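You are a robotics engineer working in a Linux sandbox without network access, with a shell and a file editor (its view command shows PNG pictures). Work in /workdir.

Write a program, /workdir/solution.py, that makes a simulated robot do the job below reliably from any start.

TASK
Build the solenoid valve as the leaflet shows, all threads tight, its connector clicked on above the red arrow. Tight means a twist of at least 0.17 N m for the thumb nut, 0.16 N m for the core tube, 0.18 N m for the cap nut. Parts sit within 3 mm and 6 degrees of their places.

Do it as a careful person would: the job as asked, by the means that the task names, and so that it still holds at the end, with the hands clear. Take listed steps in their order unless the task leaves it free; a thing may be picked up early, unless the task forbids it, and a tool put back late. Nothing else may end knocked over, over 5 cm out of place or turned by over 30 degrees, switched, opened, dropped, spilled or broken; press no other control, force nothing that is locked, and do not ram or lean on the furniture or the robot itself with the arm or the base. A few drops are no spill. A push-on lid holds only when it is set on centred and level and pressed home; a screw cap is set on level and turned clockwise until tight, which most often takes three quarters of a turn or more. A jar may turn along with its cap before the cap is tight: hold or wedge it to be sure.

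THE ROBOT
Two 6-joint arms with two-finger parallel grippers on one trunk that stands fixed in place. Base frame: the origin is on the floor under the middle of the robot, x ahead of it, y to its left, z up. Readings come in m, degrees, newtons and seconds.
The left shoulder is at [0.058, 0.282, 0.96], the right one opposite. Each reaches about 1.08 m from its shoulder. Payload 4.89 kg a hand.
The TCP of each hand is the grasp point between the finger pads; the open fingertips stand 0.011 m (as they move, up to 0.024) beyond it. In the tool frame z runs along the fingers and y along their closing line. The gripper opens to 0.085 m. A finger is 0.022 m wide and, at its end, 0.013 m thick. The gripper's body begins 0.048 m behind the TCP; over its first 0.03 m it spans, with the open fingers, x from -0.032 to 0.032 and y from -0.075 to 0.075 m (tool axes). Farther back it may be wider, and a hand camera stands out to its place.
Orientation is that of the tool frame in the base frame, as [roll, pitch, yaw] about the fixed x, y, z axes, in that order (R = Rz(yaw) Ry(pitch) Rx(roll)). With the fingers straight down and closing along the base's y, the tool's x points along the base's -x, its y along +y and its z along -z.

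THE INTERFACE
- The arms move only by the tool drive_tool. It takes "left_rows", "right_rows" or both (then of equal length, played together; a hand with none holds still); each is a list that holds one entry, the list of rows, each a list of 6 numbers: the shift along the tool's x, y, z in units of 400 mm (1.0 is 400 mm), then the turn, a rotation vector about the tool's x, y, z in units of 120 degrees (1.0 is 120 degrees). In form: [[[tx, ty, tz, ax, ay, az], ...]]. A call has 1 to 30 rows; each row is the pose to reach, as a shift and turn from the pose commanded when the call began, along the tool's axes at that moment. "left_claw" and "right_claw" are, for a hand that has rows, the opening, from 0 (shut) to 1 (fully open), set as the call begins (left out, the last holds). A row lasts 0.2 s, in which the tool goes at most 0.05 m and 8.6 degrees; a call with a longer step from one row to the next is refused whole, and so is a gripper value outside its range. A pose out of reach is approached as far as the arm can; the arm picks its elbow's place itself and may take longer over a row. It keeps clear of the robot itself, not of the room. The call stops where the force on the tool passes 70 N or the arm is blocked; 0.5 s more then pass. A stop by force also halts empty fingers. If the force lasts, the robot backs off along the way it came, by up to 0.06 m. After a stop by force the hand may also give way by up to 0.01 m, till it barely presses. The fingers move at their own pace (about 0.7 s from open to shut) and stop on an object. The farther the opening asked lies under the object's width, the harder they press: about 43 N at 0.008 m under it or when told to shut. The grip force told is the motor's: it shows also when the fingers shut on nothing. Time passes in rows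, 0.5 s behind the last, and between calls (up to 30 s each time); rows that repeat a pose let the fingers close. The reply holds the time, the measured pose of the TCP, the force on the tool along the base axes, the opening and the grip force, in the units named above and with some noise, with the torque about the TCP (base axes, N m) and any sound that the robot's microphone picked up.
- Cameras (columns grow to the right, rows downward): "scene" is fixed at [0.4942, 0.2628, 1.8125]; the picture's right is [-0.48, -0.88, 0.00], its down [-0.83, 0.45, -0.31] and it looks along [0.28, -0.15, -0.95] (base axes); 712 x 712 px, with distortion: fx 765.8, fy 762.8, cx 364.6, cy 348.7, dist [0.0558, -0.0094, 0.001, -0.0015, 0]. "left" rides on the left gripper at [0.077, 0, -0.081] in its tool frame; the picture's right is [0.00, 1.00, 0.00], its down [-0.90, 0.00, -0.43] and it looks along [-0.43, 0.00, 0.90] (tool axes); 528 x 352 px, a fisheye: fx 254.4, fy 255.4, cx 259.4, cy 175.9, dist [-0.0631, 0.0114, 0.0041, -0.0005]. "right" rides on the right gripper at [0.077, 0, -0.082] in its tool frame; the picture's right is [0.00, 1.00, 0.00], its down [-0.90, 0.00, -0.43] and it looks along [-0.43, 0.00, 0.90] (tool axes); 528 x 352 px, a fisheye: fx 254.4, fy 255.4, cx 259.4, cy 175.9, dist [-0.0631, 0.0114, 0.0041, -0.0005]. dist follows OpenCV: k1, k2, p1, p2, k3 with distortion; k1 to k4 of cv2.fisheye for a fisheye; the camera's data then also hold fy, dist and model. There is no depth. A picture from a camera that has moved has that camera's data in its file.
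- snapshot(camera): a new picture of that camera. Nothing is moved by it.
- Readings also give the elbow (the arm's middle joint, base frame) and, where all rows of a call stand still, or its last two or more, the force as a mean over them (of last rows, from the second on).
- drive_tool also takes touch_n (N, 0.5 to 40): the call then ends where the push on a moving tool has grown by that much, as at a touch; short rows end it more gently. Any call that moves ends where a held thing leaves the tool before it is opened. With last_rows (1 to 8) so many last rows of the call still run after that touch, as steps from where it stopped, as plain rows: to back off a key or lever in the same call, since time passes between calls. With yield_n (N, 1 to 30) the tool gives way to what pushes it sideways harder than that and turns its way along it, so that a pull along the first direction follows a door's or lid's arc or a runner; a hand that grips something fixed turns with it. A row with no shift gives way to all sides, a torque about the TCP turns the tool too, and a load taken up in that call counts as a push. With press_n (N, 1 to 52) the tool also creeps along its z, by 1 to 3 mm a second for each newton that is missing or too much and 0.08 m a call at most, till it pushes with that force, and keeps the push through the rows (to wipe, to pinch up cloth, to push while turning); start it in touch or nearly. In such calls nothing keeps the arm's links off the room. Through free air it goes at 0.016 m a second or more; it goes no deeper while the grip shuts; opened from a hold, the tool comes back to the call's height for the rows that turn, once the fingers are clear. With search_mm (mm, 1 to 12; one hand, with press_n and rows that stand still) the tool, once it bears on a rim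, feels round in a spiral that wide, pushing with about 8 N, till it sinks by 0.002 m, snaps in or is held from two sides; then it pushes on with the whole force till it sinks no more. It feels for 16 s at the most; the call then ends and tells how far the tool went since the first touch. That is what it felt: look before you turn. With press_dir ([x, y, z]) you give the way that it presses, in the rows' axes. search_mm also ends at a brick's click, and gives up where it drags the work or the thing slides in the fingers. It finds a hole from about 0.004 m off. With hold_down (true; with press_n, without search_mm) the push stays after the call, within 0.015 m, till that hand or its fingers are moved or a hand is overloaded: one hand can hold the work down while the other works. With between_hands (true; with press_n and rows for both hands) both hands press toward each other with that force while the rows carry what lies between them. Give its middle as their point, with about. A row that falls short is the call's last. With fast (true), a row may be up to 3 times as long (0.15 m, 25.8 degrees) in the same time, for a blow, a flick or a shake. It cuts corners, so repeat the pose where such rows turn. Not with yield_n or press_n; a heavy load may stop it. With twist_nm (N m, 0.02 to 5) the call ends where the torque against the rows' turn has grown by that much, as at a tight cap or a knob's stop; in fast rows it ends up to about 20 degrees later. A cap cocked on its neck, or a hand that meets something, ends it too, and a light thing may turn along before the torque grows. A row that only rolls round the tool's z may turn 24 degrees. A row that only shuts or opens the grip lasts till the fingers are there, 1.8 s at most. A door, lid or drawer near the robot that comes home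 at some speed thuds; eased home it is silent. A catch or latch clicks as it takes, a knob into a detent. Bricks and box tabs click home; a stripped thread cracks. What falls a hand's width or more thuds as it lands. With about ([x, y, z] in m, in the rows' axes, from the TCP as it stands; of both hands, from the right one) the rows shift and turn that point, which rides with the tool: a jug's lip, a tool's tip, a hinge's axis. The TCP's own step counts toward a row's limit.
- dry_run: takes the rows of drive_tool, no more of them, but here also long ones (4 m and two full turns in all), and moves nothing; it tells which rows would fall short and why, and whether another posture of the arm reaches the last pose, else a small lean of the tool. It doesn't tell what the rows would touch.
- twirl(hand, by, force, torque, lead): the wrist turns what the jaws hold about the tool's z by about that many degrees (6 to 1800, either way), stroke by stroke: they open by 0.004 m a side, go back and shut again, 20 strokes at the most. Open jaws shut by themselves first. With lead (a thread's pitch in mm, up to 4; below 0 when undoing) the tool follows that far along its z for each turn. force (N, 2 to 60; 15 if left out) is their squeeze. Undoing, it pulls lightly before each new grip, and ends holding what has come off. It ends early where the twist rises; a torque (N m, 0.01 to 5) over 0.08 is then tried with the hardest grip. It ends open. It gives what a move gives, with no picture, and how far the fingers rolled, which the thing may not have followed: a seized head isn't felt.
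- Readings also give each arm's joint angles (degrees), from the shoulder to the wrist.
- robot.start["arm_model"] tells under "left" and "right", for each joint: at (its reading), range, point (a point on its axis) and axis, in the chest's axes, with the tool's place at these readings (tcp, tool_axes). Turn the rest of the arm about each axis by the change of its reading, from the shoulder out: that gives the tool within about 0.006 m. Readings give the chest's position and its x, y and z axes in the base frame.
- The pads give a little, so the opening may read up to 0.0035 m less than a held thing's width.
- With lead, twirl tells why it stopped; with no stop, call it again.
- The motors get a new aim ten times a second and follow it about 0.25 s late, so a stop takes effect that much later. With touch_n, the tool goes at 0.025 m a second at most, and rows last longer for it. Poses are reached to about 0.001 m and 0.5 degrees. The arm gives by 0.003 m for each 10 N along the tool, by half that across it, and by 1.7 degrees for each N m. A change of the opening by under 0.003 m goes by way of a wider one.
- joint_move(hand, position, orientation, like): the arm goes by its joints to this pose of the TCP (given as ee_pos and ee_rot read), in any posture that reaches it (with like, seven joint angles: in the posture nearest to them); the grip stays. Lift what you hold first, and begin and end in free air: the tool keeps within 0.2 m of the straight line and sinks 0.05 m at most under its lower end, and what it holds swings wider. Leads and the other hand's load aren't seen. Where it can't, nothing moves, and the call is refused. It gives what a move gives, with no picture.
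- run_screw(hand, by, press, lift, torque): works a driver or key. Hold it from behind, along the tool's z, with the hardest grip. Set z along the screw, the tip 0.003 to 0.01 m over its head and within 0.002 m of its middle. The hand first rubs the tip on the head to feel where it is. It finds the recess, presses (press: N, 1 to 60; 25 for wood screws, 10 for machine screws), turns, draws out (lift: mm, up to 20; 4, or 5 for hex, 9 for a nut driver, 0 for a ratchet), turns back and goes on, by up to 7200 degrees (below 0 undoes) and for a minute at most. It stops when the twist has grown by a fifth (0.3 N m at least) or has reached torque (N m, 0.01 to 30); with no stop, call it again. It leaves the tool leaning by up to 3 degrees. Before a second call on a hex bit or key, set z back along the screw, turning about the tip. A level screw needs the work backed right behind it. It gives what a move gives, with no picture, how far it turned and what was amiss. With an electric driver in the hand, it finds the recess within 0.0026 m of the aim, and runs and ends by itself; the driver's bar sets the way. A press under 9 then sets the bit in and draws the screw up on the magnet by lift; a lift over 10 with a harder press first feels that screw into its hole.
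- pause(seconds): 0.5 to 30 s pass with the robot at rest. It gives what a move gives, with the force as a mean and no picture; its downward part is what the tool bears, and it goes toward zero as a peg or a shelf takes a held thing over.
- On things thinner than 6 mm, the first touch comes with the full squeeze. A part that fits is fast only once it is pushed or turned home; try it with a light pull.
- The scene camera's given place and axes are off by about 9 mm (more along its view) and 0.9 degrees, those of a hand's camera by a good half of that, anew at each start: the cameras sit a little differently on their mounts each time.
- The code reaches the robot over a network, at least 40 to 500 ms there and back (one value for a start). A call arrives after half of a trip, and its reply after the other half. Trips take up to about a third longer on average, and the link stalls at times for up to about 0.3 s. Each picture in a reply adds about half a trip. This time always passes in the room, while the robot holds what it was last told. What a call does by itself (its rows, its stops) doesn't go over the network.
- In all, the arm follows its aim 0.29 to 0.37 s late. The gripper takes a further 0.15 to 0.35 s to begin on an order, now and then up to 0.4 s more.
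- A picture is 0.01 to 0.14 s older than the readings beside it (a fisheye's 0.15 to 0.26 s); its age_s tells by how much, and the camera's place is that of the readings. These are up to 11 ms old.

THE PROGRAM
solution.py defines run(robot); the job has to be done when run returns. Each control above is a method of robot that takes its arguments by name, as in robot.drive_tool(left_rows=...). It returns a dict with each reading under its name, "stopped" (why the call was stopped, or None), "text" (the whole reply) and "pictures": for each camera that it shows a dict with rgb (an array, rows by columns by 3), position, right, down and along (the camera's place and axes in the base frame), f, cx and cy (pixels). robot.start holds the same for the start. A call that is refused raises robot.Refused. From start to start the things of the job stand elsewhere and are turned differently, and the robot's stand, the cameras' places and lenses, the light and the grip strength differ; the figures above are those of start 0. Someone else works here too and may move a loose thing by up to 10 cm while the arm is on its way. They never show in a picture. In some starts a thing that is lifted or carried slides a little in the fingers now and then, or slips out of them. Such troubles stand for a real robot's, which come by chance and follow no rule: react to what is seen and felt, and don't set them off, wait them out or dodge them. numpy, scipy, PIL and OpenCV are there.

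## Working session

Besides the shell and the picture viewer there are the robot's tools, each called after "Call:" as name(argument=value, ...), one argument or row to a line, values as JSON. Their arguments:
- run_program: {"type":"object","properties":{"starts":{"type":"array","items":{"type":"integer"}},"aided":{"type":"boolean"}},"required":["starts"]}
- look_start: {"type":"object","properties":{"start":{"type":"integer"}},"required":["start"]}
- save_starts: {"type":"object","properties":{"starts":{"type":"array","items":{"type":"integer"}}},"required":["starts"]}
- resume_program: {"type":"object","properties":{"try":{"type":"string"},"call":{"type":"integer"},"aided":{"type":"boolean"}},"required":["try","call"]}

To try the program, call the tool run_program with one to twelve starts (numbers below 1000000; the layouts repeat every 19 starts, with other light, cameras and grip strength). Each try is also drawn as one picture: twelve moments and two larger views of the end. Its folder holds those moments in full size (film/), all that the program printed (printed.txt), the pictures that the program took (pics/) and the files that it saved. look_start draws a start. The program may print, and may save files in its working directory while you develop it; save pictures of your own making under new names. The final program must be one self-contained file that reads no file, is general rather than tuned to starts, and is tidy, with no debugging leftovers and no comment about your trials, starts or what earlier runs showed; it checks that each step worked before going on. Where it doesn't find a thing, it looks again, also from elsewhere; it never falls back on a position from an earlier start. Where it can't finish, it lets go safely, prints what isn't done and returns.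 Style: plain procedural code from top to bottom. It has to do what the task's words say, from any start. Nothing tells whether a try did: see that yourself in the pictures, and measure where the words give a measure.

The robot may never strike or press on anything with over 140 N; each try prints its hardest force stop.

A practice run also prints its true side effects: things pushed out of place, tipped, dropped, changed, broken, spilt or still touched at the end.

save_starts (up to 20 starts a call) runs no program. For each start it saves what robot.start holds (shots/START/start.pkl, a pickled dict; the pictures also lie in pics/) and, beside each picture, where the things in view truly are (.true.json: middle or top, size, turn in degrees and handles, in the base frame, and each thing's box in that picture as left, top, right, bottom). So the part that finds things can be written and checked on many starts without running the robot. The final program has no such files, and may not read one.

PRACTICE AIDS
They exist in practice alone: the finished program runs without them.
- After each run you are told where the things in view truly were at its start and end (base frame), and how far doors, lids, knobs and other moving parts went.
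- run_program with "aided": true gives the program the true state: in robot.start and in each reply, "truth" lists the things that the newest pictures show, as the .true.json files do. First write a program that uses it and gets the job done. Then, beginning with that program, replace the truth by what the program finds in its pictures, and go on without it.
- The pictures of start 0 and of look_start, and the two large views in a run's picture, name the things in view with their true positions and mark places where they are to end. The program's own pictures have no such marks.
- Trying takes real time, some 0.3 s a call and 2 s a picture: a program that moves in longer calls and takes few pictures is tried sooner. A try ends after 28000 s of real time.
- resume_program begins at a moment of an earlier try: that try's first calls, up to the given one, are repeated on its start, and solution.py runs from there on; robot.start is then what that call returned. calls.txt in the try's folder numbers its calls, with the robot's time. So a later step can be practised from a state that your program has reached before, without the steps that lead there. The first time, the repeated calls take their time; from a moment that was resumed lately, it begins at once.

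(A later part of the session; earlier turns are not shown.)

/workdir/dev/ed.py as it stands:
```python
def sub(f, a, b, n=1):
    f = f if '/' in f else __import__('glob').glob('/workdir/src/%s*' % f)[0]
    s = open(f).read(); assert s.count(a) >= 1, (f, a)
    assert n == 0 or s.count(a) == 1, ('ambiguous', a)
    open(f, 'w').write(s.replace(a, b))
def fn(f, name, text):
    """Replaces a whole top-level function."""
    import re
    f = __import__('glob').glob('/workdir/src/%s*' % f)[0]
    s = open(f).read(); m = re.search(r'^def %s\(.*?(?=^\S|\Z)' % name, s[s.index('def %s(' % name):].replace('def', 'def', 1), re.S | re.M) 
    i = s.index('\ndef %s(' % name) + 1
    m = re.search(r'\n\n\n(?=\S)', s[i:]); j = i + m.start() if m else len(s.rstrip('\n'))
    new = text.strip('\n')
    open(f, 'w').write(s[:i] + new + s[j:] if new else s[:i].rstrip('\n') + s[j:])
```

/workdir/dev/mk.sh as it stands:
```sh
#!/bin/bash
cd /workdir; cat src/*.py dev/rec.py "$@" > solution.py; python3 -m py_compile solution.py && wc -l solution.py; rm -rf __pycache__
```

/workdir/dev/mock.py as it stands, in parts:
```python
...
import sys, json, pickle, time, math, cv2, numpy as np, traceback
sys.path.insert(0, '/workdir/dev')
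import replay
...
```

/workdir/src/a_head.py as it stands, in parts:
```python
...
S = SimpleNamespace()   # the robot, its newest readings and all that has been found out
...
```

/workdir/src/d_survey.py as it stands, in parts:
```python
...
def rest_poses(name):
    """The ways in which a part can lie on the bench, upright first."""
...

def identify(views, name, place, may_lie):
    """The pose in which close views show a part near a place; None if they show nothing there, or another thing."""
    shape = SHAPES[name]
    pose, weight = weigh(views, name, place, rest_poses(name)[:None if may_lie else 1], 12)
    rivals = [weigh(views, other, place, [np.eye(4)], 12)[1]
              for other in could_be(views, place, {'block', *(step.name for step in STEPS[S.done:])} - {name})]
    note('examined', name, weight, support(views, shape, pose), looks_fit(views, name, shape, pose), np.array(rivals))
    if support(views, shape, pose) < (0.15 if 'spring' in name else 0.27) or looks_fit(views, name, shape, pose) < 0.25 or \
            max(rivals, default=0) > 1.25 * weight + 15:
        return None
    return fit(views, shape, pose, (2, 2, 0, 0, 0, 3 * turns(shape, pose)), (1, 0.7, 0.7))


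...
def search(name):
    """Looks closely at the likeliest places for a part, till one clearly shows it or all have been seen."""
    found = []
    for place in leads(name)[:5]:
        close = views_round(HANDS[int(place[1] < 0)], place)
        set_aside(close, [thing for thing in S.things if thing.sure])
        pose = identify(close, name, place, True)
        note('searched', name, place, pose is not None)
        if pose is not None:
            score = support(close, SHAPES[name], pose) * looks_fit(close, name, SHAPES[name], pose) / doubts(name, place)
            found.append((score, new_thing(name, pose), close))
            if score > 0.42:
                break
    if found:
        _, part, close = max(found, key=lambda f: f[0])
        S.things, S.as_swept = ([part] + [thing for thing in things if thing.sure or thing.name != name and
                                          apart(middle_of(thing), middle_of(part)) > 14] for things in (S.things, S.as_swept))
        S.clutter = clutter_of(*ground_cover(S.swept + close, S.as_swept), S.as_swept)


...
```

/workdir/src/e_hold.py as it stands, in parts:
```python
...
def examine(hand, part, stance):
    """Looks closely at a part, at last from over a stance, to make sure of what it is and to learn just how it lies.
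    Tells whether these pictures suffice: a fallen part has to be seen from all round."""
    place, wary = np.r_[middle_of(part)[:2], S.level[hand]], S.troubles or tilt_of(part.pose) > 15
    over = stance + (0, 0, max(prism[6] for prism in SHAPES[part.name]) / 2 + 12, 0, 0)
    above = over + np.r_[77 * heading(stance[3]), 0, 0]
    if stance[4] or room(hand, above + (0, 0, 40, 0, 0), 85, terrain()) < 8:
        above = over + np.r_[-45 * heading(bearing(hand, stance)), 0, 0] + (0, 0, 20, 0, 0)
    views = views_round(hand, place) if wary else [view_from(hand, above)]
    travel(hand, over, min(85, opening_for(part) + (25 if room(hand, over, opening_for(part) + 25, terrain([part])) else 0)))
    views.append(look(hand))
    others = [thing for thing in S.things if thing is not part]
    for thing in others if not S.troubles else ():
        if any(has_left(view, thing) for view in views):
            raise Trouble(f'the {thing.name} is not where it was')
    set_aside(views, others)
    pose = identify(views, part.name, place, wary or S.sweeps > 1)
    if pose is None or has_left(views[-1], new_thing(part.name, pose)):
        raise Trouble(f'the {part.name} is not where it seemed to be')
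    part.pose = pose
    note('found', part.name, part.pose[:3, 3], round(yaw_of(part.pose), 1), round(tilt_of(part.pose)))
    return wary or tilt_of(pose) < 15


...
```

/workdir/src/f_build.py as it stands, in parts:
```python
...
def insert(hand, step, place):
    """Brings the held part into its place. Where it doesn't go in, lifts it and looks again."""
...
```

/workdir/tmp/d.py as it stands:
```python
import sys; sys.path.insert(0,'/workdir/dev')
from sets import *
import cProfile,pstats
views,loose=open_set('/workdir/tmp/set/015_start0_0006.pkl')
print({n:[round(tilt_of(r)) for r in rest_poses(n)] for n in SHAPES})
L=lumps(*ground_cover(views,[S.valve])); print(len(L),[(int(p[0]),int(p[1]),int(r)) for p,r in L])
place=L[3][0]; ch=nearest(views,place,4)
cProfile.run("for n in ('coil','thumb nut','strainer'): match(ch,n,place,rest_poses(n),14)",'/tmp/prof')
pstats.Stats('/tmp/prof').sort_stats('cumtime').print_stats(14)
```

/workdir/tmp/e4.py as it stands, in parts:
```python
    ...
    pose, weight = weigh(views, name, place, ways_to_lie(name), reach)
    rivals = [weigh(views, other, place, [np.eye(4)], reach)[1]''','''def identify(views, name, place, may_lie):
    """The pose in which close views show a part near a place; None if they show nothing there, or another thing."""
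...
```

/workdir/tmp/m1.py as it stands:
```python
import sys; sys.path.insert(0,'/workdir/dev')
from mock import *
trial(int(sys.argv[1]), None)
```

View /workdir/tmp/a.png

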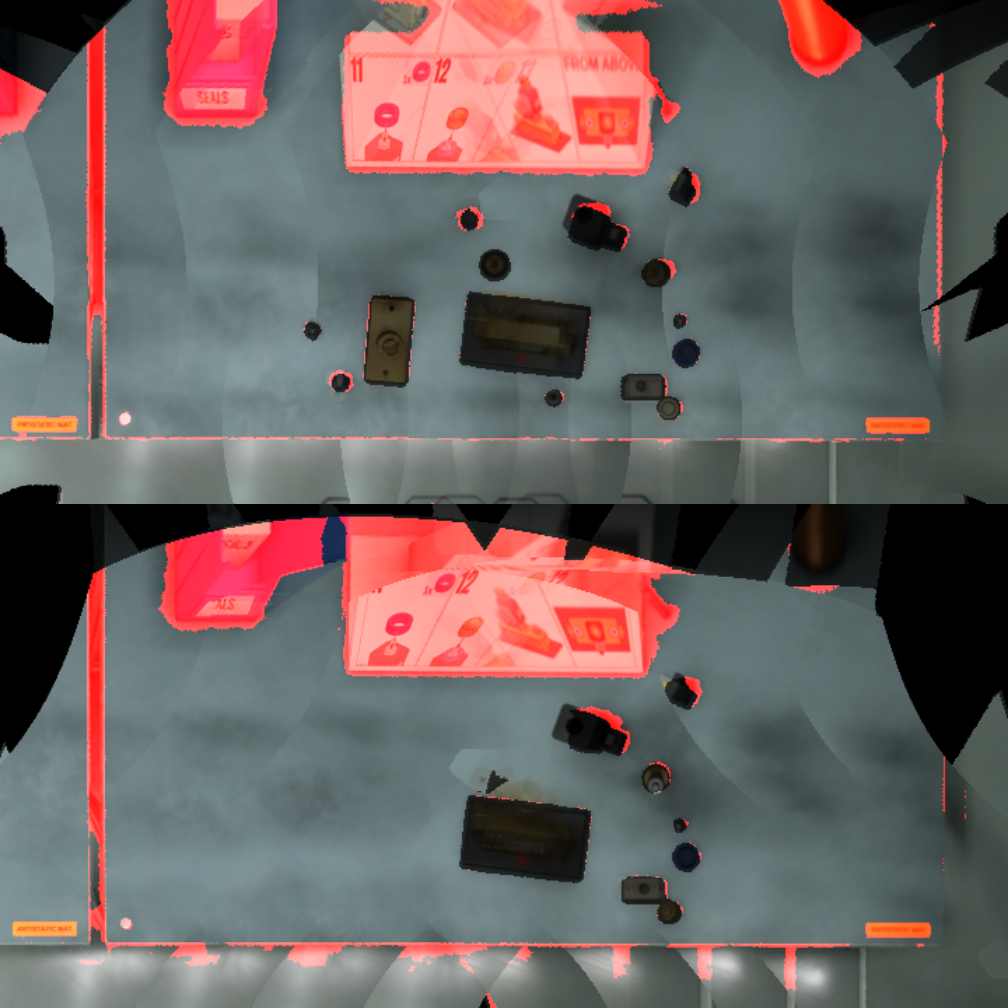

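```bash
cd /workdir; cat > tmp/e6.py <<'E'
import sys; sys.path.insert(0,'/workdir/dev')
from ed import *
sub('d','def identify(views, name, place, may_lie):','def identify(views, name, place, reach, may_lie):')
sub('d','rest_poses(name)[:None if may_lie else 1], 12)','rest_poses(name)[:None if may_lie else 1], reach)')
sub('d','[np.eye(4)], 12)[1]','[np.eye(4)], reach)[1]')
sub('d','identify(close, name, place, True)','identify(close, name, place, 20, True)')
sub('e','identify(views, part.name, place, wary or S.sweeps > 1)','identify(views, part.name, place, 12, wary or S.sweeps > 1)')
E
python3 tmp/e6.py; cat dev/mock.py | head -150
```

```text
"""A crude stand-in for the robot, to shake out logic errors."""
import sys, json, pickle, time, math, cv2, numpy as np, traceback
sys.path.insert(0, '/workdir/dev')
import replay
from scipy.spatial.transform import Rotation
from types import SimpleNamespace as NS
COL = {'valve body': (200, 160, 70), 'strainer': (190, 190, 185), 'diaphragm': (35, 35, 35), 'large spring': (170, 170, 175), 'bonnet': (205, 165, 75), 'thumb nut': (180, 180, 185),
       'plunger': (160, 160, 170), 'small spring': (170, 170, 175), 'core tube': (200, 190, 150), 'coil': (40, 40, 45), 'coil ring': (50, 50, 50), 'cap nut': (190, 60, 50), 'connector': (45, 45, 45)}
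EDGE=[-606,-550,-703,-603,-591,-587,-706,-600,-700,-685,-602,-654,-560,-556,-646,-604,-697,-565,-542]
NOM = np.eye(4); NOM[:3, :3] = np.array([[0, 1, 0], [-.9022, 0, -.4313], [-.4313, 0, .9022]]).T; NOM[:3, 3] = [77.2, 0, -81.5]
class Mock:
    class Refused(Exception): pass
    def __init__(self, G, k, seed=0):
        self.G = g = NS(**G); self.edge = EDGE[k]; self.rng = np.random.default_rng(seed + k)
        st = pickle.load(open('/workdir/shots/%d/start.pkl' % k, 'rb')); T = json.load(open('/workdir/shots/%d/pics/000_scene.true.json' % k))['things']
        self.things = []
        for t in T:
            n = t['name'].replace('valve bonnet', 'bonnet').replace('valve coil', 'coil')
            if n in g.SHAPES:
                self.things.append(NS(name=n, built=None, pose=g.frame(np.r_[np.array(t['centre'][:2]) * 1000, 740], (0, 0, t['yaw'])) @ g.frame((0, {'connector': 5.5, 'coil': 13.5}.get(n, 0), 0))))
        self.valve = [t for t in self.things if t.name == 'valve body'][0]
        self.tool = {}; self.yaw = {}; self.gap = {}; self.held = {}; self.t = 0; self.st = st; self.events = {}; self.hook = None; self.carries = 0
        self.mount = {h: g.frame(self.rng.normal(0, 2.5, 3), self.rng.normal(0, 0.3, 3)) for h in g.HANDS}
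        for h in g.HANDS:
            P = g.frame(np.array(st[h + '_ee_pos']) * 1000); P[:3, :3] = Rotation.from_euler('xyz', st[h + '_ee_rot'], degrees=True).as_matrix()
            self.tool[h] = P; self.yaw[h] = math.degrees(math.atan2(-P[0, 1], P[1, 1])); self.gap[h] = 85.; self.held[h] = None
        self.start = dict(st, **self.reply())
    def say(self, *a):
        key = ' '.join(map(str, a[:3]))
        if self.events.get(key, -99) < self.t - 20: print('   MOCK [%d]' % getattr(getattr(self.G.S, 'robot', None), 'n', 0), *a)
        self.events[key] = self.t
    def reply(self, stopped=None, text=''):
        r = {'t': round(self.t, 1), 'stopped': stopped, 'text': text + ('\nstopped: ' + stopped if stopped else ''), 'pictures': {}}
        for h, P in self.tool.items():
            r.update({h + '_ee_pos': np.round(P[:3, 3] / 1000, 4).tolist(), h + '_ee_rot': np.round(Rotation.from_matrix(P[:3, :3]).as_euler('xyz', degrees=True), 1).tolist(), h + '_finger_gap': self.gap[h] / 1000, h + '_finger_force': 0,
                      h + '_contact_force': [0, 0, 0], h + '_wrist_torque': [0, 0, 0], h + '_joint angles': [0] * 6 + [self.yaw[h] * (1 if h == 'left' else -1)]})
        return r
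    def settle(self, part):
        g = self.G; part.built = None
        rel = g.inv(self.valve.pose) @ part.pose
        for s in g.STEPS:
            if s.name == part.name and g.apart(rel[:3, 3], (s.x, s.y)) < 2.5 and rel[2, 3] < s.stop + 3 and g.tilt_of(rel) < 5:
                part.built = s; part.pose = self.valve.pose @ g.frame((s.x, s.y, s.stop if s.tips else s.seat), (0, 0, g.yaw_of(rel))); part.rel = g.inv(self.valve.pose) @ part.pose
                return
        mid = g.apply(part.pose, g.cloud(g.SHAPES[part.name], 3)); drop = mid[:, 2].min() - 740; mid = mid.mean(0)
        if drop > 3: self.say('dropped', part.name, 'by %.0f' % drop)
        tilt = g.tilt_of(part.pose); rest = min(g.rest_poses(part.name), key=lambda p: abs(g.tilt_of(p) - tilt))
        if g.tilt_of(rest) < 5: part.pose = g.frame(np.r_[mid[:2], 740], (0, 0, g.yaw_of(part.pose))) @ g.frame(-np.r_[g.cloud(g.SHAPES[part.name], 3).mean(0)[:2], 0])
        else: part.pose = g.frame(np.r_[mid[:2], 740], (0, 0, math.degrees(math.atan2(part.pose[1, 2], part.pose[0, 2]) - math.atan2(rest[1, 2], rest[0, 2])))) @ rest
    def claw(self, h, want):
        g = self.G
        if want > self.gap[h]:
            if self.held[h]: part, self.held[h] = self.held[h][0], None; self.settle(part)
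            self.gap[h] = want; return
        if self.held[h]: return
        best = None
        for t in self.things:
            P = g.apply(g.inv(self.tool[h]) @ t.pose, g.cloud(g.SHAPES[t.name], 1.0)); tip = g.tip_reach(max(want, 10))
            P = P[(abs(P[:, 0]) < 11) & (P[:, 2] < tip) & (P[:, 2] > tip - 37) & (abs(P[:, 1]) < self.gap[h] / 2)]
            if len(P) and np.ptp(P[:, 1]) > want and (best is None or np.ptp(P[:, 1]) > best[0]): best = (np.ptp(P[:, 1]), t, (P[:, 1].max() + P[:, 1].min()) / 2)
        if best:
            w, t, y = best; rel = g.frame((0, -y, 0)) @ g.inv(self.tool[h]) @ t.pose; self.held[h] = (t, rel); self.gap[h] = w - 0.2; t.built = None; t.pose = self.tool[h] @ rel; self.carries += 1
        else: self.gap[h] = want
    def blocked(self, h, P):
        g = self.G
        if self.held[h]:
            part, rel = self.held[h]; pose = P @ rel; loc = g.inv(self.valve.pose) @ pose
            if g.apply(pose, g.cloud(g.SHAPES[part.name], 3))[:, 2].min() < 739: return True
            for s in g.STEPS:
                if s.name == part.name and g.apart(loc[:3, 3], (s.x, s.y)) < 4 and loc[2, 3] < s.stop - 0.8: return True
    def check(self, h):
        g = self.G; P = self.tool[h]
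        pts = g.apply(P, g.cloud(g.hand_shape(self.gap[h] + 0.6), 4))
        if pts[:, 2].min() < 739.5: self.say('hand', h, 'in table')
        if ((pts[:, 0] > 1120 + (pts[:, 2] - 740) / 1.9) & (pts[:, 2] < 1005)).any(): self.say('hand', h, 'in leaflet')
        if self.held[h]: load = g.apply(self.held[h][0].pose, g.cloud(g.SHAPES[self.held[h][0].name], 3))
        for t in self.things:
            if self.held[h] and t is self.held[h][0]: continue
            if g.norm(t.pose[:3, 3] - P[:3, 3]) < 260:
                if g.inside(g.SHAPES[t.name], g.apply(g.inv(t.pose), pts), 0.8).any(): self.say('hand', h, 'hits ' + t.name)
                if self.held[h] and not t.built and t is not self.valve and g.inside(g.SHAPES[t.name], g.apply(g.inv(t.pose), load), 0.5).any(): self.say('load', h, 'hits ' + t.name)
        other = self.tool[g.HANDS[h == 'left']]
        if g.apart(other[:3, 3], P[:3, 3]) < 200: self.say('hands', 'near', 'each other')
    def drive_tool(self, **kw):
        g = self.G; stopped = None; text = ''
        for h in g.HANDS:
            if h + '_rows' not in kw: continue
            rows = kw[h + '_rows'][0]; assert 1 <= len(rows) <= 30, len(rows)
            Ts = [np.eye(4)] + [g.frame(np.array(r[:3]) * 400, np.array(r[3:]) * 120) for r in rows]
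            for a, b in zip(Ts, Ts[1:]):
                d = g.inv(a) @ b; rv = Rotation.from_matrix(d[:3, :3]).as_rotvec(degrees=True)
                if g.norm(d[:3, 3]) > 50 or g.norm(rv) > (24 if g.norm(rv[:2]) < 0.01 and g.norm(d[:3, 3]) < 0.01 else 8.6): raise self.Refused('step too long %s %s' % (d[:3, 3], rv))
            if h + '_claw' in kw: self.claw(h, kw[h + '_claw'] * 85)
            P0 = self.tool[h].copy(); self.t += 0.7 + 0.2 * len(rows)
            if 'press_n' in kw:
                if self.held[h] and self.held[h][0].name == 'connector' and kw['press_n'] > 12:
                    text = 'heard: snap'; part, rel = self.held[h]; self.tool[h][2, 3] -= part.pose[2, 3] - 740 - 86.6; part.pose = self.tool[h] @ rel
                continue
            for a, b in zip(Ts, Ts[1:]):
                d = g.inv(a) @ b; n = max(1, math.ceil(g.norm(d[:3, 3]) / (0.5 if 'touch_n' in kw else 12)))
                for i in range(1, n + 1):
                    P = P0 @ a @ g.frame(d[:3, 3] * i / n, Rotation.from_matrix(d[:3, :3]).as_rotvec(degrees=True) * i / n)
                    if P[2, 3] < self.tool[h][2, 3] - 0.1 and self.blocked(h, P):
                        stopped = 'the force on the tool changed by as much as was asked'
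                        if 'touch_n' not in kw: self.say('crash', h, '')
                        break
                    yaw = self.yaw[h] + g.wrap(math.degrees(math.atan2(-P[0, 1], P[1, 1])) - self.yaw[h])
                    lean = math.degrees(math.atan2(-P[2, 0], -P[2, 2]))
                    if hasattr(g.S, 'shoulder') and not g.reaches(h, np.r_[P[:3, 3], yaw, lean], -3): self.say('out of reach', h, '', P[:3, 3], yaw, lean)
                    self.tool[h] = P; self.yaw[h] = yaw
                    if self.held[h]:
                        self.held[h][0].pose = P @ self.held[h][1]
                        for t in self.things:
                            if t.built: t.pose = self.valve.pose @ t.rel
                    if 'touch_n' not in kw or i == n: self.check(h)
                if stopped: break
                if self.hook and self.held[h]:
                    stopped = self.hook(self, h)
                    if stopped: break
            if len(rows) > 1 and not stopped and g.norm(Ts[-1][:2, 3]) > 0.01: self.tool[h][:2, 3] += self.rng.normal(0, 0.2, 2)
        return self.reply(stopped, text)
    def twirl(self, hand, by, lead=0, torque=0, force=15):
        g = self.G; self.t += 30; P = self.tool[hand]
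        for t in self.things:
            if t.built and t.built.tips and g.apart(t.pose[:3, 3], P[:3, 3]) < 3 and abs(P[2, 3] - 24 - 740 - t.built.tips) < 6:
                d = min(by / 360 * lead if by > 0 else by / 360 * abs(lead), t.pose[2, 3] - 740 - t.built.seat); t.pose[2, 3] -= d; t.rel[2, 3] -= d; P[2, 3] -= d; self.gap[hand] = g.grip_width(t) + 12
                if t.name == 'cap nut' and d and t.pose[2, 3] - 740 - t.built.seat < 0.01:
                    c = [c for c in self.things if c.name == 'coil'][0]; c.rel = c.rel @ g.frame(turn=(0, 0, -3.5)); c.pose = self.valve.pose @ c.rel
                r = self.reply('the twist at the wrist rose to the torque asked for' if t.pose[2, 3] - 740 - t.built.seat < 0.01 else None); r['fingers rolled'] = d * 360
                return r
        self.gap[hand] = 0.2
        return self.reply('the grip shut on nothing')
    def pause(self, seconds): self.t += seconds; return self.reply()
    def snapshot(self, camera):
        g = self.G; h = camera; self.t += 0.3; given = self.tool[h] @ NOM; eye = given @ self.mount[h]; E = g.inv(eye); K = 2
        v = NS(dist=np.array([-0.0631, 0.0114, 0.0041, -0.0005]), focal=np.array([254.4, 255.4]) * K, centre=(np.array([259.4, 175.9]) + 0.5) * K - 0.5)
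        if not hasattr(Mock, 'rays'):
            u = np.stack(np.meshgrid(np.arange(528.), np.arange(352.)), -1); d = (u - (259.4, 175.9)) / (254.4, 255.4); r = g.norm(d) + 1e-9; a = r.copy(); k = v.dist
            for _ in range(8): a = r / (1 + a ** 2 * (k[0] + a ** 2 * (k[1] + a ** 2 * (k[2] + a ** 2 * k[3]))))
            Mock.rays = np.dstack([d / r[..., None] * np.sin(a)[..., None], np.cos(a)])
        R = Mock.rays @ eye[:3, :3].T; s = (740 - eye[2, 3]) / np.minimum(R[..., 2], -1e-3); X = eye[:3, 3] + R * s[..., None]
        img = np.where(((X[..., 0] > 570) & (X[..., 0] < 1120) & (X[..., 1] < 680) & (X[..., 1] > self.edge))[..., None], np.uint8([70, 125, 100]), np.uint8([190, 170, 150])); img = cv2.resize(img, None, fx=K, fy=K)
        def poly(P, col):
            Q = g.apply(E, P)
            if (Q[:, 2] > 0.3 * g.norm(Q)).all(): cv2.fillConvexPoly(img, cv2.convexHull(np.int32(g.pixels(v, Q) * 16)), [float(c) for c in np.clip(col, 0, 255)], shift=4)
        def paint(shape, pose, col):
            e = g.apply(g.inv(pose), eye[:3, 3]); up = e[2] > max(p[6] for p in shape) / 2
            for i, p in sorted(enumerate(shape), key=lambda ip: (ip[1][6] + 0.1 * (ip[1][7] < 0) - 0.0001 * math.dist(ip[1][:2], e[:2])) * (1 if up else -1)):
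                rim = g.outline(p, 2)[0]; ends = [g.apply(pose, np.c_[rim, np.full(len(rim), z)]) for z in p[5:7]]
                if p[7] > 0: poly(np.vstack(ends), np.array(col) * (0.6 + 0.07 * i) - 5)
```

```bash
cd /workdir; export OMP_NUM_THREADS=1; (timeout 560 python3 tmp/m1.py 12 > tmp/m12.log 2>&1 & timeout 560 python3 tmp/m2.py 7 > tmp/m7.log 2>&1; wait); tail -n 12 tmp/m12.log tmp/m7.log | cut -c1-200; cat tmp/m2.py
```

```text
==> tmp/m12.log <==
  [362] plan connector build right [ 918.09 -281.3   775.89   32.29    0.  ] 5.0 None 
  [366] examined connector 155.58 0.58 1.0 [] 
  [366] found connector [ 918.11 -281.25  740.08] -57.9 0 <true [ 918. -281.  740.] yaw -58 tilt 0>
  [366] plan connector build right [ 918.11 -281.25  775.97 -147.87    0.  ] 5.0 None 
  [369] held connector [-0.1   0.   35.82] 25.23 0 
  [373] hold connector slid 0.0 alike 1.00 1.00 fit [ 0.01 -0.03  0.29] yaw -0.1 <true [763.   8. 901.] yaw 95 tilt 0>
  [373] valve [-0.01  0.13] yaw -0.02 sup 0.81 
  [375] down connector aimed [0.14 0.11] at [0.14 0.11] over stop -0.6 [0 0 0] True 
  [376] pressed {} [763.41   8.18  86.6 ] [0 0 0] ['heard: snap'] None 
  [381] inspected connector [0.07 0.03 0.17] tilt 0.1 yaw -0.4 [0.66 0.66 0.27 0.19 0.14] 0.66 <true [763.   8. 827.] yaw 95 tilt 0>
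The valve is built.
layout 12 built 13 calls 383 t 1494 cpu 163

==> tmp/m7.log <==
  [156] found thumb nut [809.86  39.98 740.13] 0.0 0 <true [810.  40. 740.] yaw -134 tilt 0>
  [188] found thumb nut [676.16 328.06 740.21] 0.0 0 <true [676. 328. 740.] yaw 50 tilt 0>
  [220] found plunger [ 625.18 -305.98  740.13] 0.0 0 <true [ 625. -306.  740.] yaw -77 tilt 0>
  [237] found small spring [ 750.01 -300.93  740.13] -0.0 0 <true [ 750. -301.  740.] yaw -72 tilt 0>
  [254] found core tube [ 626.99 -104.97  740.13] -0.0 0 <true [ 627. -105.  740.] yaw -49 tilt 0>
  [279] found coil [699.4   91.58 740.13] -6.0 0 <true [699.  91. 740.] yaw -6 tilt 0>
  [298] found coil ring [ 893.18 -253.08  740.13] 0.0 0 <true [ 893. -253.  740.] yaw 44 tilt 0>
  [315] found cap nut [ 712.09 -356.86  740.13] 0.0 0 <true [ 712. -357.  740.] yaw -139 tilt 0>
  [353] found connector [ 894.36 -158.    740.13] 56.2 0 <true [ 894. -158.  740.] yaw 56 tilt 0>
The valve is built.
layout 7 built 13 calls 369 t 1457 cpu 170
313
import sys; sys.path.insert(0,'/workdir/dev')
import mock, replay, glob, resource
from mock import *
text=''.join(open(f).read() for f in sorted(glob.glob('/workdir/src/*.py'))+['/workdir/dev/rec.py','/workdir/tmp/scr.py'])
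import os; N='/tmp/m2_%d.py'%os.getpid(); open(N,'w').write(text)
L=replay.load; replay.load=lambda: L(N)
def prep(m): m.start['truth']=m.snapshot('left')['truth']
trial(int(sys.argv[1]), ('TROUBLE','drag','NOTOPPLE','STOOD','found','tighten'), prepare=prep)
print(resource.getrusage(0).ru_maxrss//1024)
```

```bash
cd /workdir; dev/mk.sh; cp -r src tmp/src_020; cp solution.py tmp/sol020.py
```

```text
1690 solution.py
```

Call:
run_program(
  starts=[79,83,84,85,87,88,89,90,91,94],
  aided=true,
)

```text
start 79: the program ran to its end; ended at 2069 s after 648 calls; force stops 0; side effects: none; picture: runs/020_start79/film.png
truly, at the start (base frame, m): valve body middle [0.8, 0.173, 0.77], turned 91.0 degrees; strainer middle [0.719, 0.278, 0.748], turned -83.0 degrees; diaphragm middle [0.946, 0.248, 0.748], turned 175.0 degrees; large spring middle [0.85, 0.297, 0.748], turned 121.0 degrees; valve bonnet middle [0.919, 0.428, 0.755], turned 40.0 degrees; plunger middle [0.904, -0.055, 0.759], turned -23.0 degrees; small spring middle [0.826, -0.161, 0.747], turned -117.0 degrees; valve coil middle [0.901, -0.204, 0.761], turned -154.0 degrees; coil ring middle [0.75, -0.313, 0.744], turned -136.0 degrees; thumb nut middle [0.708, 0.122, 0.751], turned 145.0 degrees; thumb nut middle [0.692, 0.322, 0.751], turned 167.0 degrees; core tube middle [0.793, -0.048, 0.777], turned -95.0 degrees; cap nut middle [1.037, -0.392, 0.747], turned 56.0 degrees; connector middle [0.804, -0.218, 0.755], turned 163.0 degrees
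truly, at the end (base frame, m): valve body middle [0.8, 0.173, 0.77], turned 91.0 degrees; valve bonnet middle [0.799, 0.173, 0.795], turned 91.0 degrees; plunger middle [0.904, -0.055, 0.759], turned -23.0 degrees; small spring middle [0.826, -0.161, 0.747], turned -117.0 degrees; valve coil middle [0.901, -0.204, 0.761], turned -154.0 degrees; coil ring middle [0.75, -0.313, 0.744], turned -136.0 degrees; thumb nut middle [0.708, 0.122, 0.751], turned 145.0 degrees; thumb nut middle [0.799, 0.221, 0.799], turned 134.0 degrees; core tube middle [0.793, -0.048, 0.777], turned -95.0 degrees; cap nut middle [1.037, -0.392, 0.747], turned 56.0 degrees; connector middle [0.804, -0.218, 0.755], turned 163.0 degrees
Not done: thumb nut, plunger, small spring, core tube, coil, coil ring, cap nut, connector

start 83: the program ran to its end; ended at 2125 s after 687 calls; force stops 0; side effects: none; picture: runs/020_start83/film.png
truly, at the start (base frame, m): valve body middle [0.761, -0.136, 0.77], turned -59.0 degrees; strainer middle [0.782, 0.157, 0.748], turned -128.0 degrees; diaphragm middle [0.788, 0.315, 0.748], turned -45.0 degrees; large spring middle [0.946, 0.096, 0.748], turned 151.0 degrees; valve bonnet middle [0.77, 0.432, 0.755], turned -144.0 degrees; plunger middle [0.625, -0.306, 0.759], turned -77.0 degrees; small spring middle [0.75, -0.301, 0.747], turned -72.0 degrees; valve coil middle [0.698, 0.078, 0.761], turned -6.0 degrees; coil ring middle [0.893, -0.253, 0.744], turned 44.0 degrees; thumb nut middle [0.81, 0.04, 0.751], turned -134.0 degrees; thumb nut middle [0.676, 0.328, 0.751], turned 50.0 degrees; core tube middle [0.627, -0.105, 0.777], turned -49.0 degrees; cap nut middle [0.712, -0.357, 0.747], turned -139.0 degrees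; connector middle [0.899, -0.161, 0.755], turned 56.0 degrees
truly, at the end (base frame, m): valve body middle [0.761, -0.136, 0.77], turned -59.0 degrees; valve bonnet middle [0.761, -0.137, 0.795], turned -59.0 degrees; valve coil middle [0.749, -0.143, 0.836], turned -61.0 degrees; coil ring middle [0.761, -0.136, 0.862], turned 48.0 degrees; thumb nut middle [0.785, -0.177, 0.799], turned 154.0 degrees; thumb nut middle [0.736, -0.095, 0.799], turned 27.0 degrees; cap nut middle [0.761, -0.137, 0.874], turned 177.0 degrees; connector middle [0.724, -0.157, 0.842], turned -60.0 degrees
The valve is built.

start 84: the program ran to its end; ended at 3413 s after 950 calls; force stops 0; side effects: none; picture: runs/020_start84/film.png
truly, at the start (base frame, m): valve body middle [0.766, -0.006, 0.77], turned 100.0 degrees; strainer middle [1.01, 0.152, 0.748], turned -160.0 degrees; diaphragm middle [0.763, 0.298, 0.748], turned 62.0 degrees; large spring middle [1.014, 0.208, 0.748], turned -174.0 degrees; valve bonnet middle [0.936, 0.043, 0.755], turned -80.0 degrees; plunger middle [0.802, -0.205, 0.759], turned 72.0 degrees; small spring middle [0.685, -0.423, 0.747], turned 117.0 degrees; valve coil middle [0.932, -0.319, 0.761], turned 130.0 degrees; coil ring middle [0.833, -0.345, 0.744], turned 111.0 degrees; thumb nut middle [0.846, 0.183, 0.751], turned -13.0 degrees; thumb nut middle [0.885, -0.174, 0.751], turned 164.0 degrees; core tube middle [0.824, -0.28, 0.777], turned 94.0 degrees; cap nut middle [0.787, -0.512, 0.747], turned 100.0 degrees; connector middle [0.93, -0.417, 0.755], turned -34.0 degrees
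truly, at the end (base frame, m): valve body middle [0.766, -0.006, 0.77], turned 100.0 degrees; valve bonnet middle [0.767, -0.007, 0.795], turned -79.0 degrees; plunger middle [0.766, -0.007, 0.821], turned 72.0 degrees; valve coil middle [0.78, -0.004, 0.836], turned 100.0 degrees; coil ring middle [0.767, -0.007, 0.862], turned 97.0 degrees; thumb nut middle [0.775, -0.054, 0.799], turned -57.0 degrees; thumb nut middle [0.758, 0.041, 0.799], turned 162.0 degrees; cap nut middle [0.767, -0.007, 0.874], turned 102.0 degrees; connector middle [0.807, 0.001, 0.842], turned 101.0 degrees
The valve is built.

start 85: the program ran to its end; ended at 1612 s after 457 calls; force stops 0; side effects: none; picture: runs/020_start85/film.png
truly, at the start (base frame, m): valve body middle [0.712, -0.164, 0.77], turned 162.0 degrees; strainer middle [0.721, -0.028, 0.748], turned -118.0 degrees; diaphragm middle [0.835, 0.086, 0.748], turned -27.0 degrees; large spring middle [0.745, 0.225, 0.748], turned 36.0 degrees; valve bonnet middle [0.859, -0.094, 0.755], turned 87.0 degrees; plunger middle [0.724, -0.468, 0.759], turned -146.0 degrees; small spring middle [0.623, -0.274, 0.747], turned 63.0 degrees; valve coil middle [0.84, -0.407, 0.761], turned -164.0 degrees; coil ring middle [0.727, -0.409, 0.744], turned 153.0 degrees; thumb nut middle [0.804, 0.167, 0.751], turned 73.0 degrees; thumb nut middle [0.705, 0.316, 0.751], turned -124.0 degrees; core tube middle [0.661, -0.328, 0.777], turned -148.0 degrees; cap nut middle [0.873, -0.251, 0.747], turned -62.0 degrees; connector middle [0.761, -0.286, 0.755], turned 15.0 degrees
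truly, at the end (base frame, m): valve body middle [0.712, -0.164, 0.77], turned 162.0 degrees; valve bonnet middle [0.713, -0.164, 0.795], turned 162.0 degrees; valve coil middle [0.716, -0.151, 0.836], turned 165.0 degrees; coil ring middle [0.713, -0.164, 0.862], turned 164.0 degrees; thumb nut middle [0.666, -0.149, 0.799], turned 52.0 degrees; thumb nut middle [0.757, -0.18, 0.799], turned -140.0 degrees; cap nut middle [0.713, -0.164, 0.873], turned -79.0 degrees; connector middle [0.723, -0.124, 0.842], turned 165.0 degrees
The valve is built.

start 87: the program ran to its end; ended at 2205 s after 685 calls; force stops 0; side effects: none; picture: runs/020_start87/film.png
truly, at the start (base frame, m): valve body middle [0.78, -0.051, 0.77], turned -97.0 degrees; strainer middle [0.69, -0.092, 0.748], turned -147.0 degrees; diaphragm middle [0.88, -0.008, 0.748], turned -70.0 degrees; large spring middle [0.786, 0.252, 0.748], turned 171.0 degrees; valve bonnet middle [0.772, 0.143, 0.755], turned 175.0 degrees; plunger middle [1.099, -0.252, 0.759], turned 130.0 degrees; small spring middle [0.8, -0.272, 0.747], turned -19.0 degrees; valve coil middle [0.927, -0.156, 0.761], turned -20.0 degrees; coil ring middle [0.754, -0.281, 0.744], turned -55.0 degrees; thumb nut middle [0.712, 0.212, 0.751], turned 117.0 degrees; thumb nut middle [0.943, 0.029, 0.751], turned -94.0 degrees; core tube middle [0.868, -0.238, 0.777], turned 24.0 degrees; cap nut middle [0.675, -0.257, 0.747], turned -106.0 degrees; connector middle [0.989, -0.278, 0.755], turned 59.0 degrees
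truly, at the end (base frame, m): valve body middle [0.78, -0.051, 0.77], turned -97.0 degrees; valve bonnet middle [0.78, -0.052, 0.795], turned 83.0 degrees; plunger middle [0.75, -0.149, 0.747], turned -109.0 degrees; small spring middle [0.8, -0.272, 0.747], turned -19.0 degrees; valve coil middle [0.927, -0.156, 0.761], turned -20.0 degrees; coil ring middle [0.754, -0.281, 0.744], turned -55.0 degrees; thumb nut middle [0.785, -0.003, 0.799], turned 94.0 degrees; thumb nut middle [0.774, -0.099, 0.799], turned -138.0 degrees; core tube middle [0.868, -0.238, 0.777], turned 24.0 degrees; cap nut middle [0.675, -0.257, 0.747], turned -106.0 degrees; connector middle [0.989, -0.278, 0.755], turned 59.0 degrees
Not done: plunger, small spring, core tube, coil, coil ring, cap nut, connector

start 88: the program ran to its end; ended at 1822 s after 561 calls; force stops 0; side effects: none; picture: runs/020_start88/film.png
truly, at the start (base frame, m): valve body middle [0.727, 0.005, 0.77], turned 95.0 degrees; strainer middle [0.744, 0.364, 0.748], turned 155.0 degrees; diaphragm middle [0.811, 0.226, 0.748], turned 61.0 degrees; large spring middle [0.678, 0.427, 0.748], turned 67.0 degrees; valve bonnet middle [0.871, 0.061, 0.755], turned 64.0 degrees; plunger middle [0.745, -0.375, 0.759], turned 153.0 degrees; small spring middle [0.82, -0.275, 0.747], turned 141.0 degrees; valve coil middle [0.92, -0.387, 0.761], turned -163.0 degrees; coil ring middle [0.783, -0.123, 0.744], turned 49.0 degrees; thumb nut middle [0.82, 0.375, 0.751], turned -157.0 degrees; thumb nut middle [0.879, 0.195, 0.751], turned 154.0 degrees; core tube middle [0.678, -0.292, 0.777], turned -1.0 degrees; cap nut middle [1.023, -0.2, 0.747], turned 88.0 degrees; connector middle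 [1.003, -0.282, 0.755], turned -58.0 degrees
truly, at the end (base frame, m): valve body middle [0.727, 0.005, 0.77], turned 95.0 degrees; valve bonnet middle [0.728, 0.006, 0.795], turned 95.0 degrees; valve coil middle [0.741, 0.008, 0.836], turned 100.0 degrees; coil ring middle [0.728, 0.006, 0.862], turned 41.0 degrees; thumb nut middle [0.731, -0.042, 0.799], turned -172.0 degrees; thumb nut middle [0.723, 0.053, 0.799], turned 124.0 degrees; core tube middle [0.728, 0.006, 0.839], turned 11.0 degrees; cap nut middle [0.728, 0.006, 0.874], turned 87.0 degrees; connector middle [0.768, 0.013, 0.842], turned 99.0 degrees
The valve is built.

start 89: the program ran to its end; ended at 2260 s after 648 calls; force stops 0; side effects: none; picture: runs/020_start89/film.png
truly, at the start (base frame, m): valve body middle [0.883, -0.017, 0.77], turned 179.0 degrees; strainer middle [0.894, 0.244, 0.748], turned 36.0 degrees; diaphragm middle [0.698, 0.239, 0.748], turned 140.0 degrees; large spring middle [0.836, 0.151, 0.748], turned 49.0 degrees; valve bonnet middle [0.879, 0.403, 0.755], turned 42.0 degrees; plunger middle [0.798, -0.124, 0.759], turned -122.0 degrees; small spring middle [0.743, -0.049, 0.747], turned -150.0 degrees; valve coil middle [0.862, -0.274, 0.761], turned -55.0 degrees; coil ring middle [0.687, -0.043, 0.744], turned 145.0 degrees; thumb nut middle [0.843, 0.076, 0.751], turned -35.0 degrees; thumb nut middle [0.703, 0.047, 0.751], turned -40.0 degrees; core tube middle [0.865, -0.11, 0.777], turned -137.0 degrees; cap nut middle [0.704, -0.194, 0.747], turned 135.0 degrees; connector middle [0.897, -0.192, 0.755], turned 60.0 degrees
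truly, at the end (base frame, m): valve body middle [0.836, -0.012, 0.77], turned 157.0 degrees; valve bonnet middle [0.837, -0.012, 0.795], turned -23.0 degrees; valve coil middle [0.842, 0.0, 0.836], turned 153.0 degrees; coil ring middle [0.837, -0.012, 0.862], turned 118.0 degrees; thumb nut middle [0.792, 0.007, 0.799], turned -85.0 degrees; thumb nut middle [0.88, -0.031, 0.799], turned -45.0 degrees; cap nut middle [0.837, -0.012, 0.874], turned 141.0 degrees; connector middle [0.855, 0.025, 0.842], turned 153.0 degrees
The valve is built.

start 90: the program ran to its end; ended at 2369 s after 712 calls; force stops 0; side effects: none; picture: runs/020_start90/film.png
truly, at the start (base frame, m): valve body middle [0.7, -0.13, 0.77], turned 114.0 degrees; strainer middle [0.766, 0.081, 0.748], turned -123.0 degrees; diaphragm middle [0.663, 0.109, 0.748], turned 14.0 degrees; large spring middle [0.775, 0.016, 0.748], turned 179.0 degrees; valve bonnet middle [0.76, 0.342, 0.755], turned -50.0 degrees; plunger middle [0.682, -0.404, 0.759], turned -147.0 degrees; small spring middle [0.752, -0.304, 0.747], turned 179.0 degrees; valve coil middle [0.964, -0.361, 0.761], turned -162.0 degrees; coil ring middle [0.831, -0.242, 0.744], turned 115.0 degrees; thumb nut middle [0.674, 0.029, 0.751], turned -82.0 degrees; thumb nut middle [0.882, 0.071, 0.751], turned 29.0 degrees; core tube middle [0.708, -0.34, 0.777], turned 179.0 degrees; cap nut middle [0.86, -0.495, 0.747], turned 2.0 degrees; connector middle [0.881, -0.039, 0.755], turned 70.0 degrees
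truly, at the end (base frame, m): valve body middle [0.7, -0.13, 0.77], turned 114.0 degrees; valve bonnet middle [0.7, -0.13, 0.795], turned -66.0 degrees; valve coil middle [0.712, -0.124, 0.836], turned 114.0 degrees; coil ring middle [0.7, -0.13, 0.862], turned 131.0 degrees; thumb nut middle [0.68, -0.086, 0.799], turned -84.0 degrees; core tube middle [0.7, -0.13, 0.839], turned -159.0 degrees; cap nut middle [0.7, -0.13, 0.874], turned -18.0 degrees; connector middle [0.738, -0.113, 0.842], turned 114.0 degrees
The valve is built.

start 91: the program ran to its end; ended at 3738 s after 1074 calls; force stops 0; side effects: none; picture: runs/020_start91/film.png
truly, at the start (base frame, m): valve body middle [0.87, -0.094, 0.77], turned -176.0 degrees; strainer middle [0.735, -0.156, 0.748], turned -88.0 degrees; diaphragm middle [0.694, 0.35, 0.748], turned 15.0 degrees; large spring middle [0.866, 0.368, 0.748], turned -115.0 degrees; valve bonnet middle [0.848, 0.221, 0.755], turned -81.0 degrees; plunger middle [0.663, -0.025, 0.759], turned 133.0 degrees; small spring middle [0.751, 0.101, 0.747], turned 138.0 degrees; valve coil middle [0.74, 0.023, 0.761], turned -177.0 degrees; coil ring middle [0.805, -0.28, 0.744], turned 45.0 degrees; thumb nut middle [0.922, 0.345, 0.751], turned -76.0 degrees; thumb nut middle [0.94, 0.099, 0.751], turned -121.0 degrees; core tube middle [0.91, -0.273, 0.777], turned -20.0 degrees; cap nut middle [0.726, -0.367, 0.747], turned 2.0 degrees; connector middle [0.681, -0.127, 0.755], turned -56.0 degrees
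truly, at the end (base frame, m): valve body middle [0.855, -0.09, 0.77], turned -176.0 degrees; valve bonnet middle [0.854, -0.089, 0.795], turned -176.0 degrees; valve coil middle [0.854, -0.076, 0.836], turned -179.0 degrees; coil ring middle [0.854, -0.089, 0.862], turned 49.0 degrees; thumb nut middle [0.903, -0.086, 0.799], turned -85.0 degrees; thumb nut middle [0.807, -0.093, 0.799], turned -165.0 degrees; cap nut middle [0.854, -0.089, 0.874], turned -21.0 degrees; connector middle [0.681, -0.127, 0.755], turned -56.0 degrees
Not done: connector

start 94: the program ran to its end; ended at 2085 s after 592 calls; force stops 0; side effects: none; picture: runs/020_start94/film.png
truly, at the start (base frame, m): valve body middle [0.811, 0.001, 0.77], turned -156.0 degrees; strainer middle [0.906, 0.266, 0.748], turned -42.0 degrees; diaphragm middle [0.625, -0.066, 0.748], turned -107.0 degrees; large spring middle [0.629, 0.175, 0.748], turned -44.0 degrees; valve bonnet middle [0.775, 0.164, 0.755], turned 27.0 degrees; plunger middle [0.694, -0.212, 0.759], turned 130.0 degrees; small spring middle [0.688, 0.021, 0.747], turned -130.0 degrees; valve coil middle [0.766, -0.158, 0.761], turned -136.0 degrees; coil ring middle [0.874, -0.193, 0.744], turned -103.0 degrees; thumb nut middle [0.778, 0.267, 0.751], turned 95.0 degrees; thumb nut middle [0.72, 0.311, 0.751], turned -8.0 degrees; core tube middle [1.026, -0.289, 0.777], turned -107.0 degrees; cap nut middle [0.844, -0.13, 0.747], turned -88.0 degrees; connector middle [0.768, -0.288, 0.755], turned -15.0 degrees
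truly, at the end (base frame, m): valve body middle [0.811, 0.001, 0.77], turned -156.0 degrees; valve bonnet middle [0.811, 0.002, 0.795], turned 24.0 degrees; valve coil middle [0.805, 0.014, 0.836], turned -155.0 degrees; coil ring middle [0.812, 0.002, 0.862], turned -115.0 degrees; thumb nut middle [0.767, -0.018, 0.799], turned 84.0 degrees; thumb nut middle [0.855, 0.021, 0.799], turned -41.0 degrees; cap nut middle [0.811, 0.002, 0.873], turned -92.0 degrees; connector middle [0.793, 0.039, 0.842], turned -155.0 degrees
The valve is built.
```

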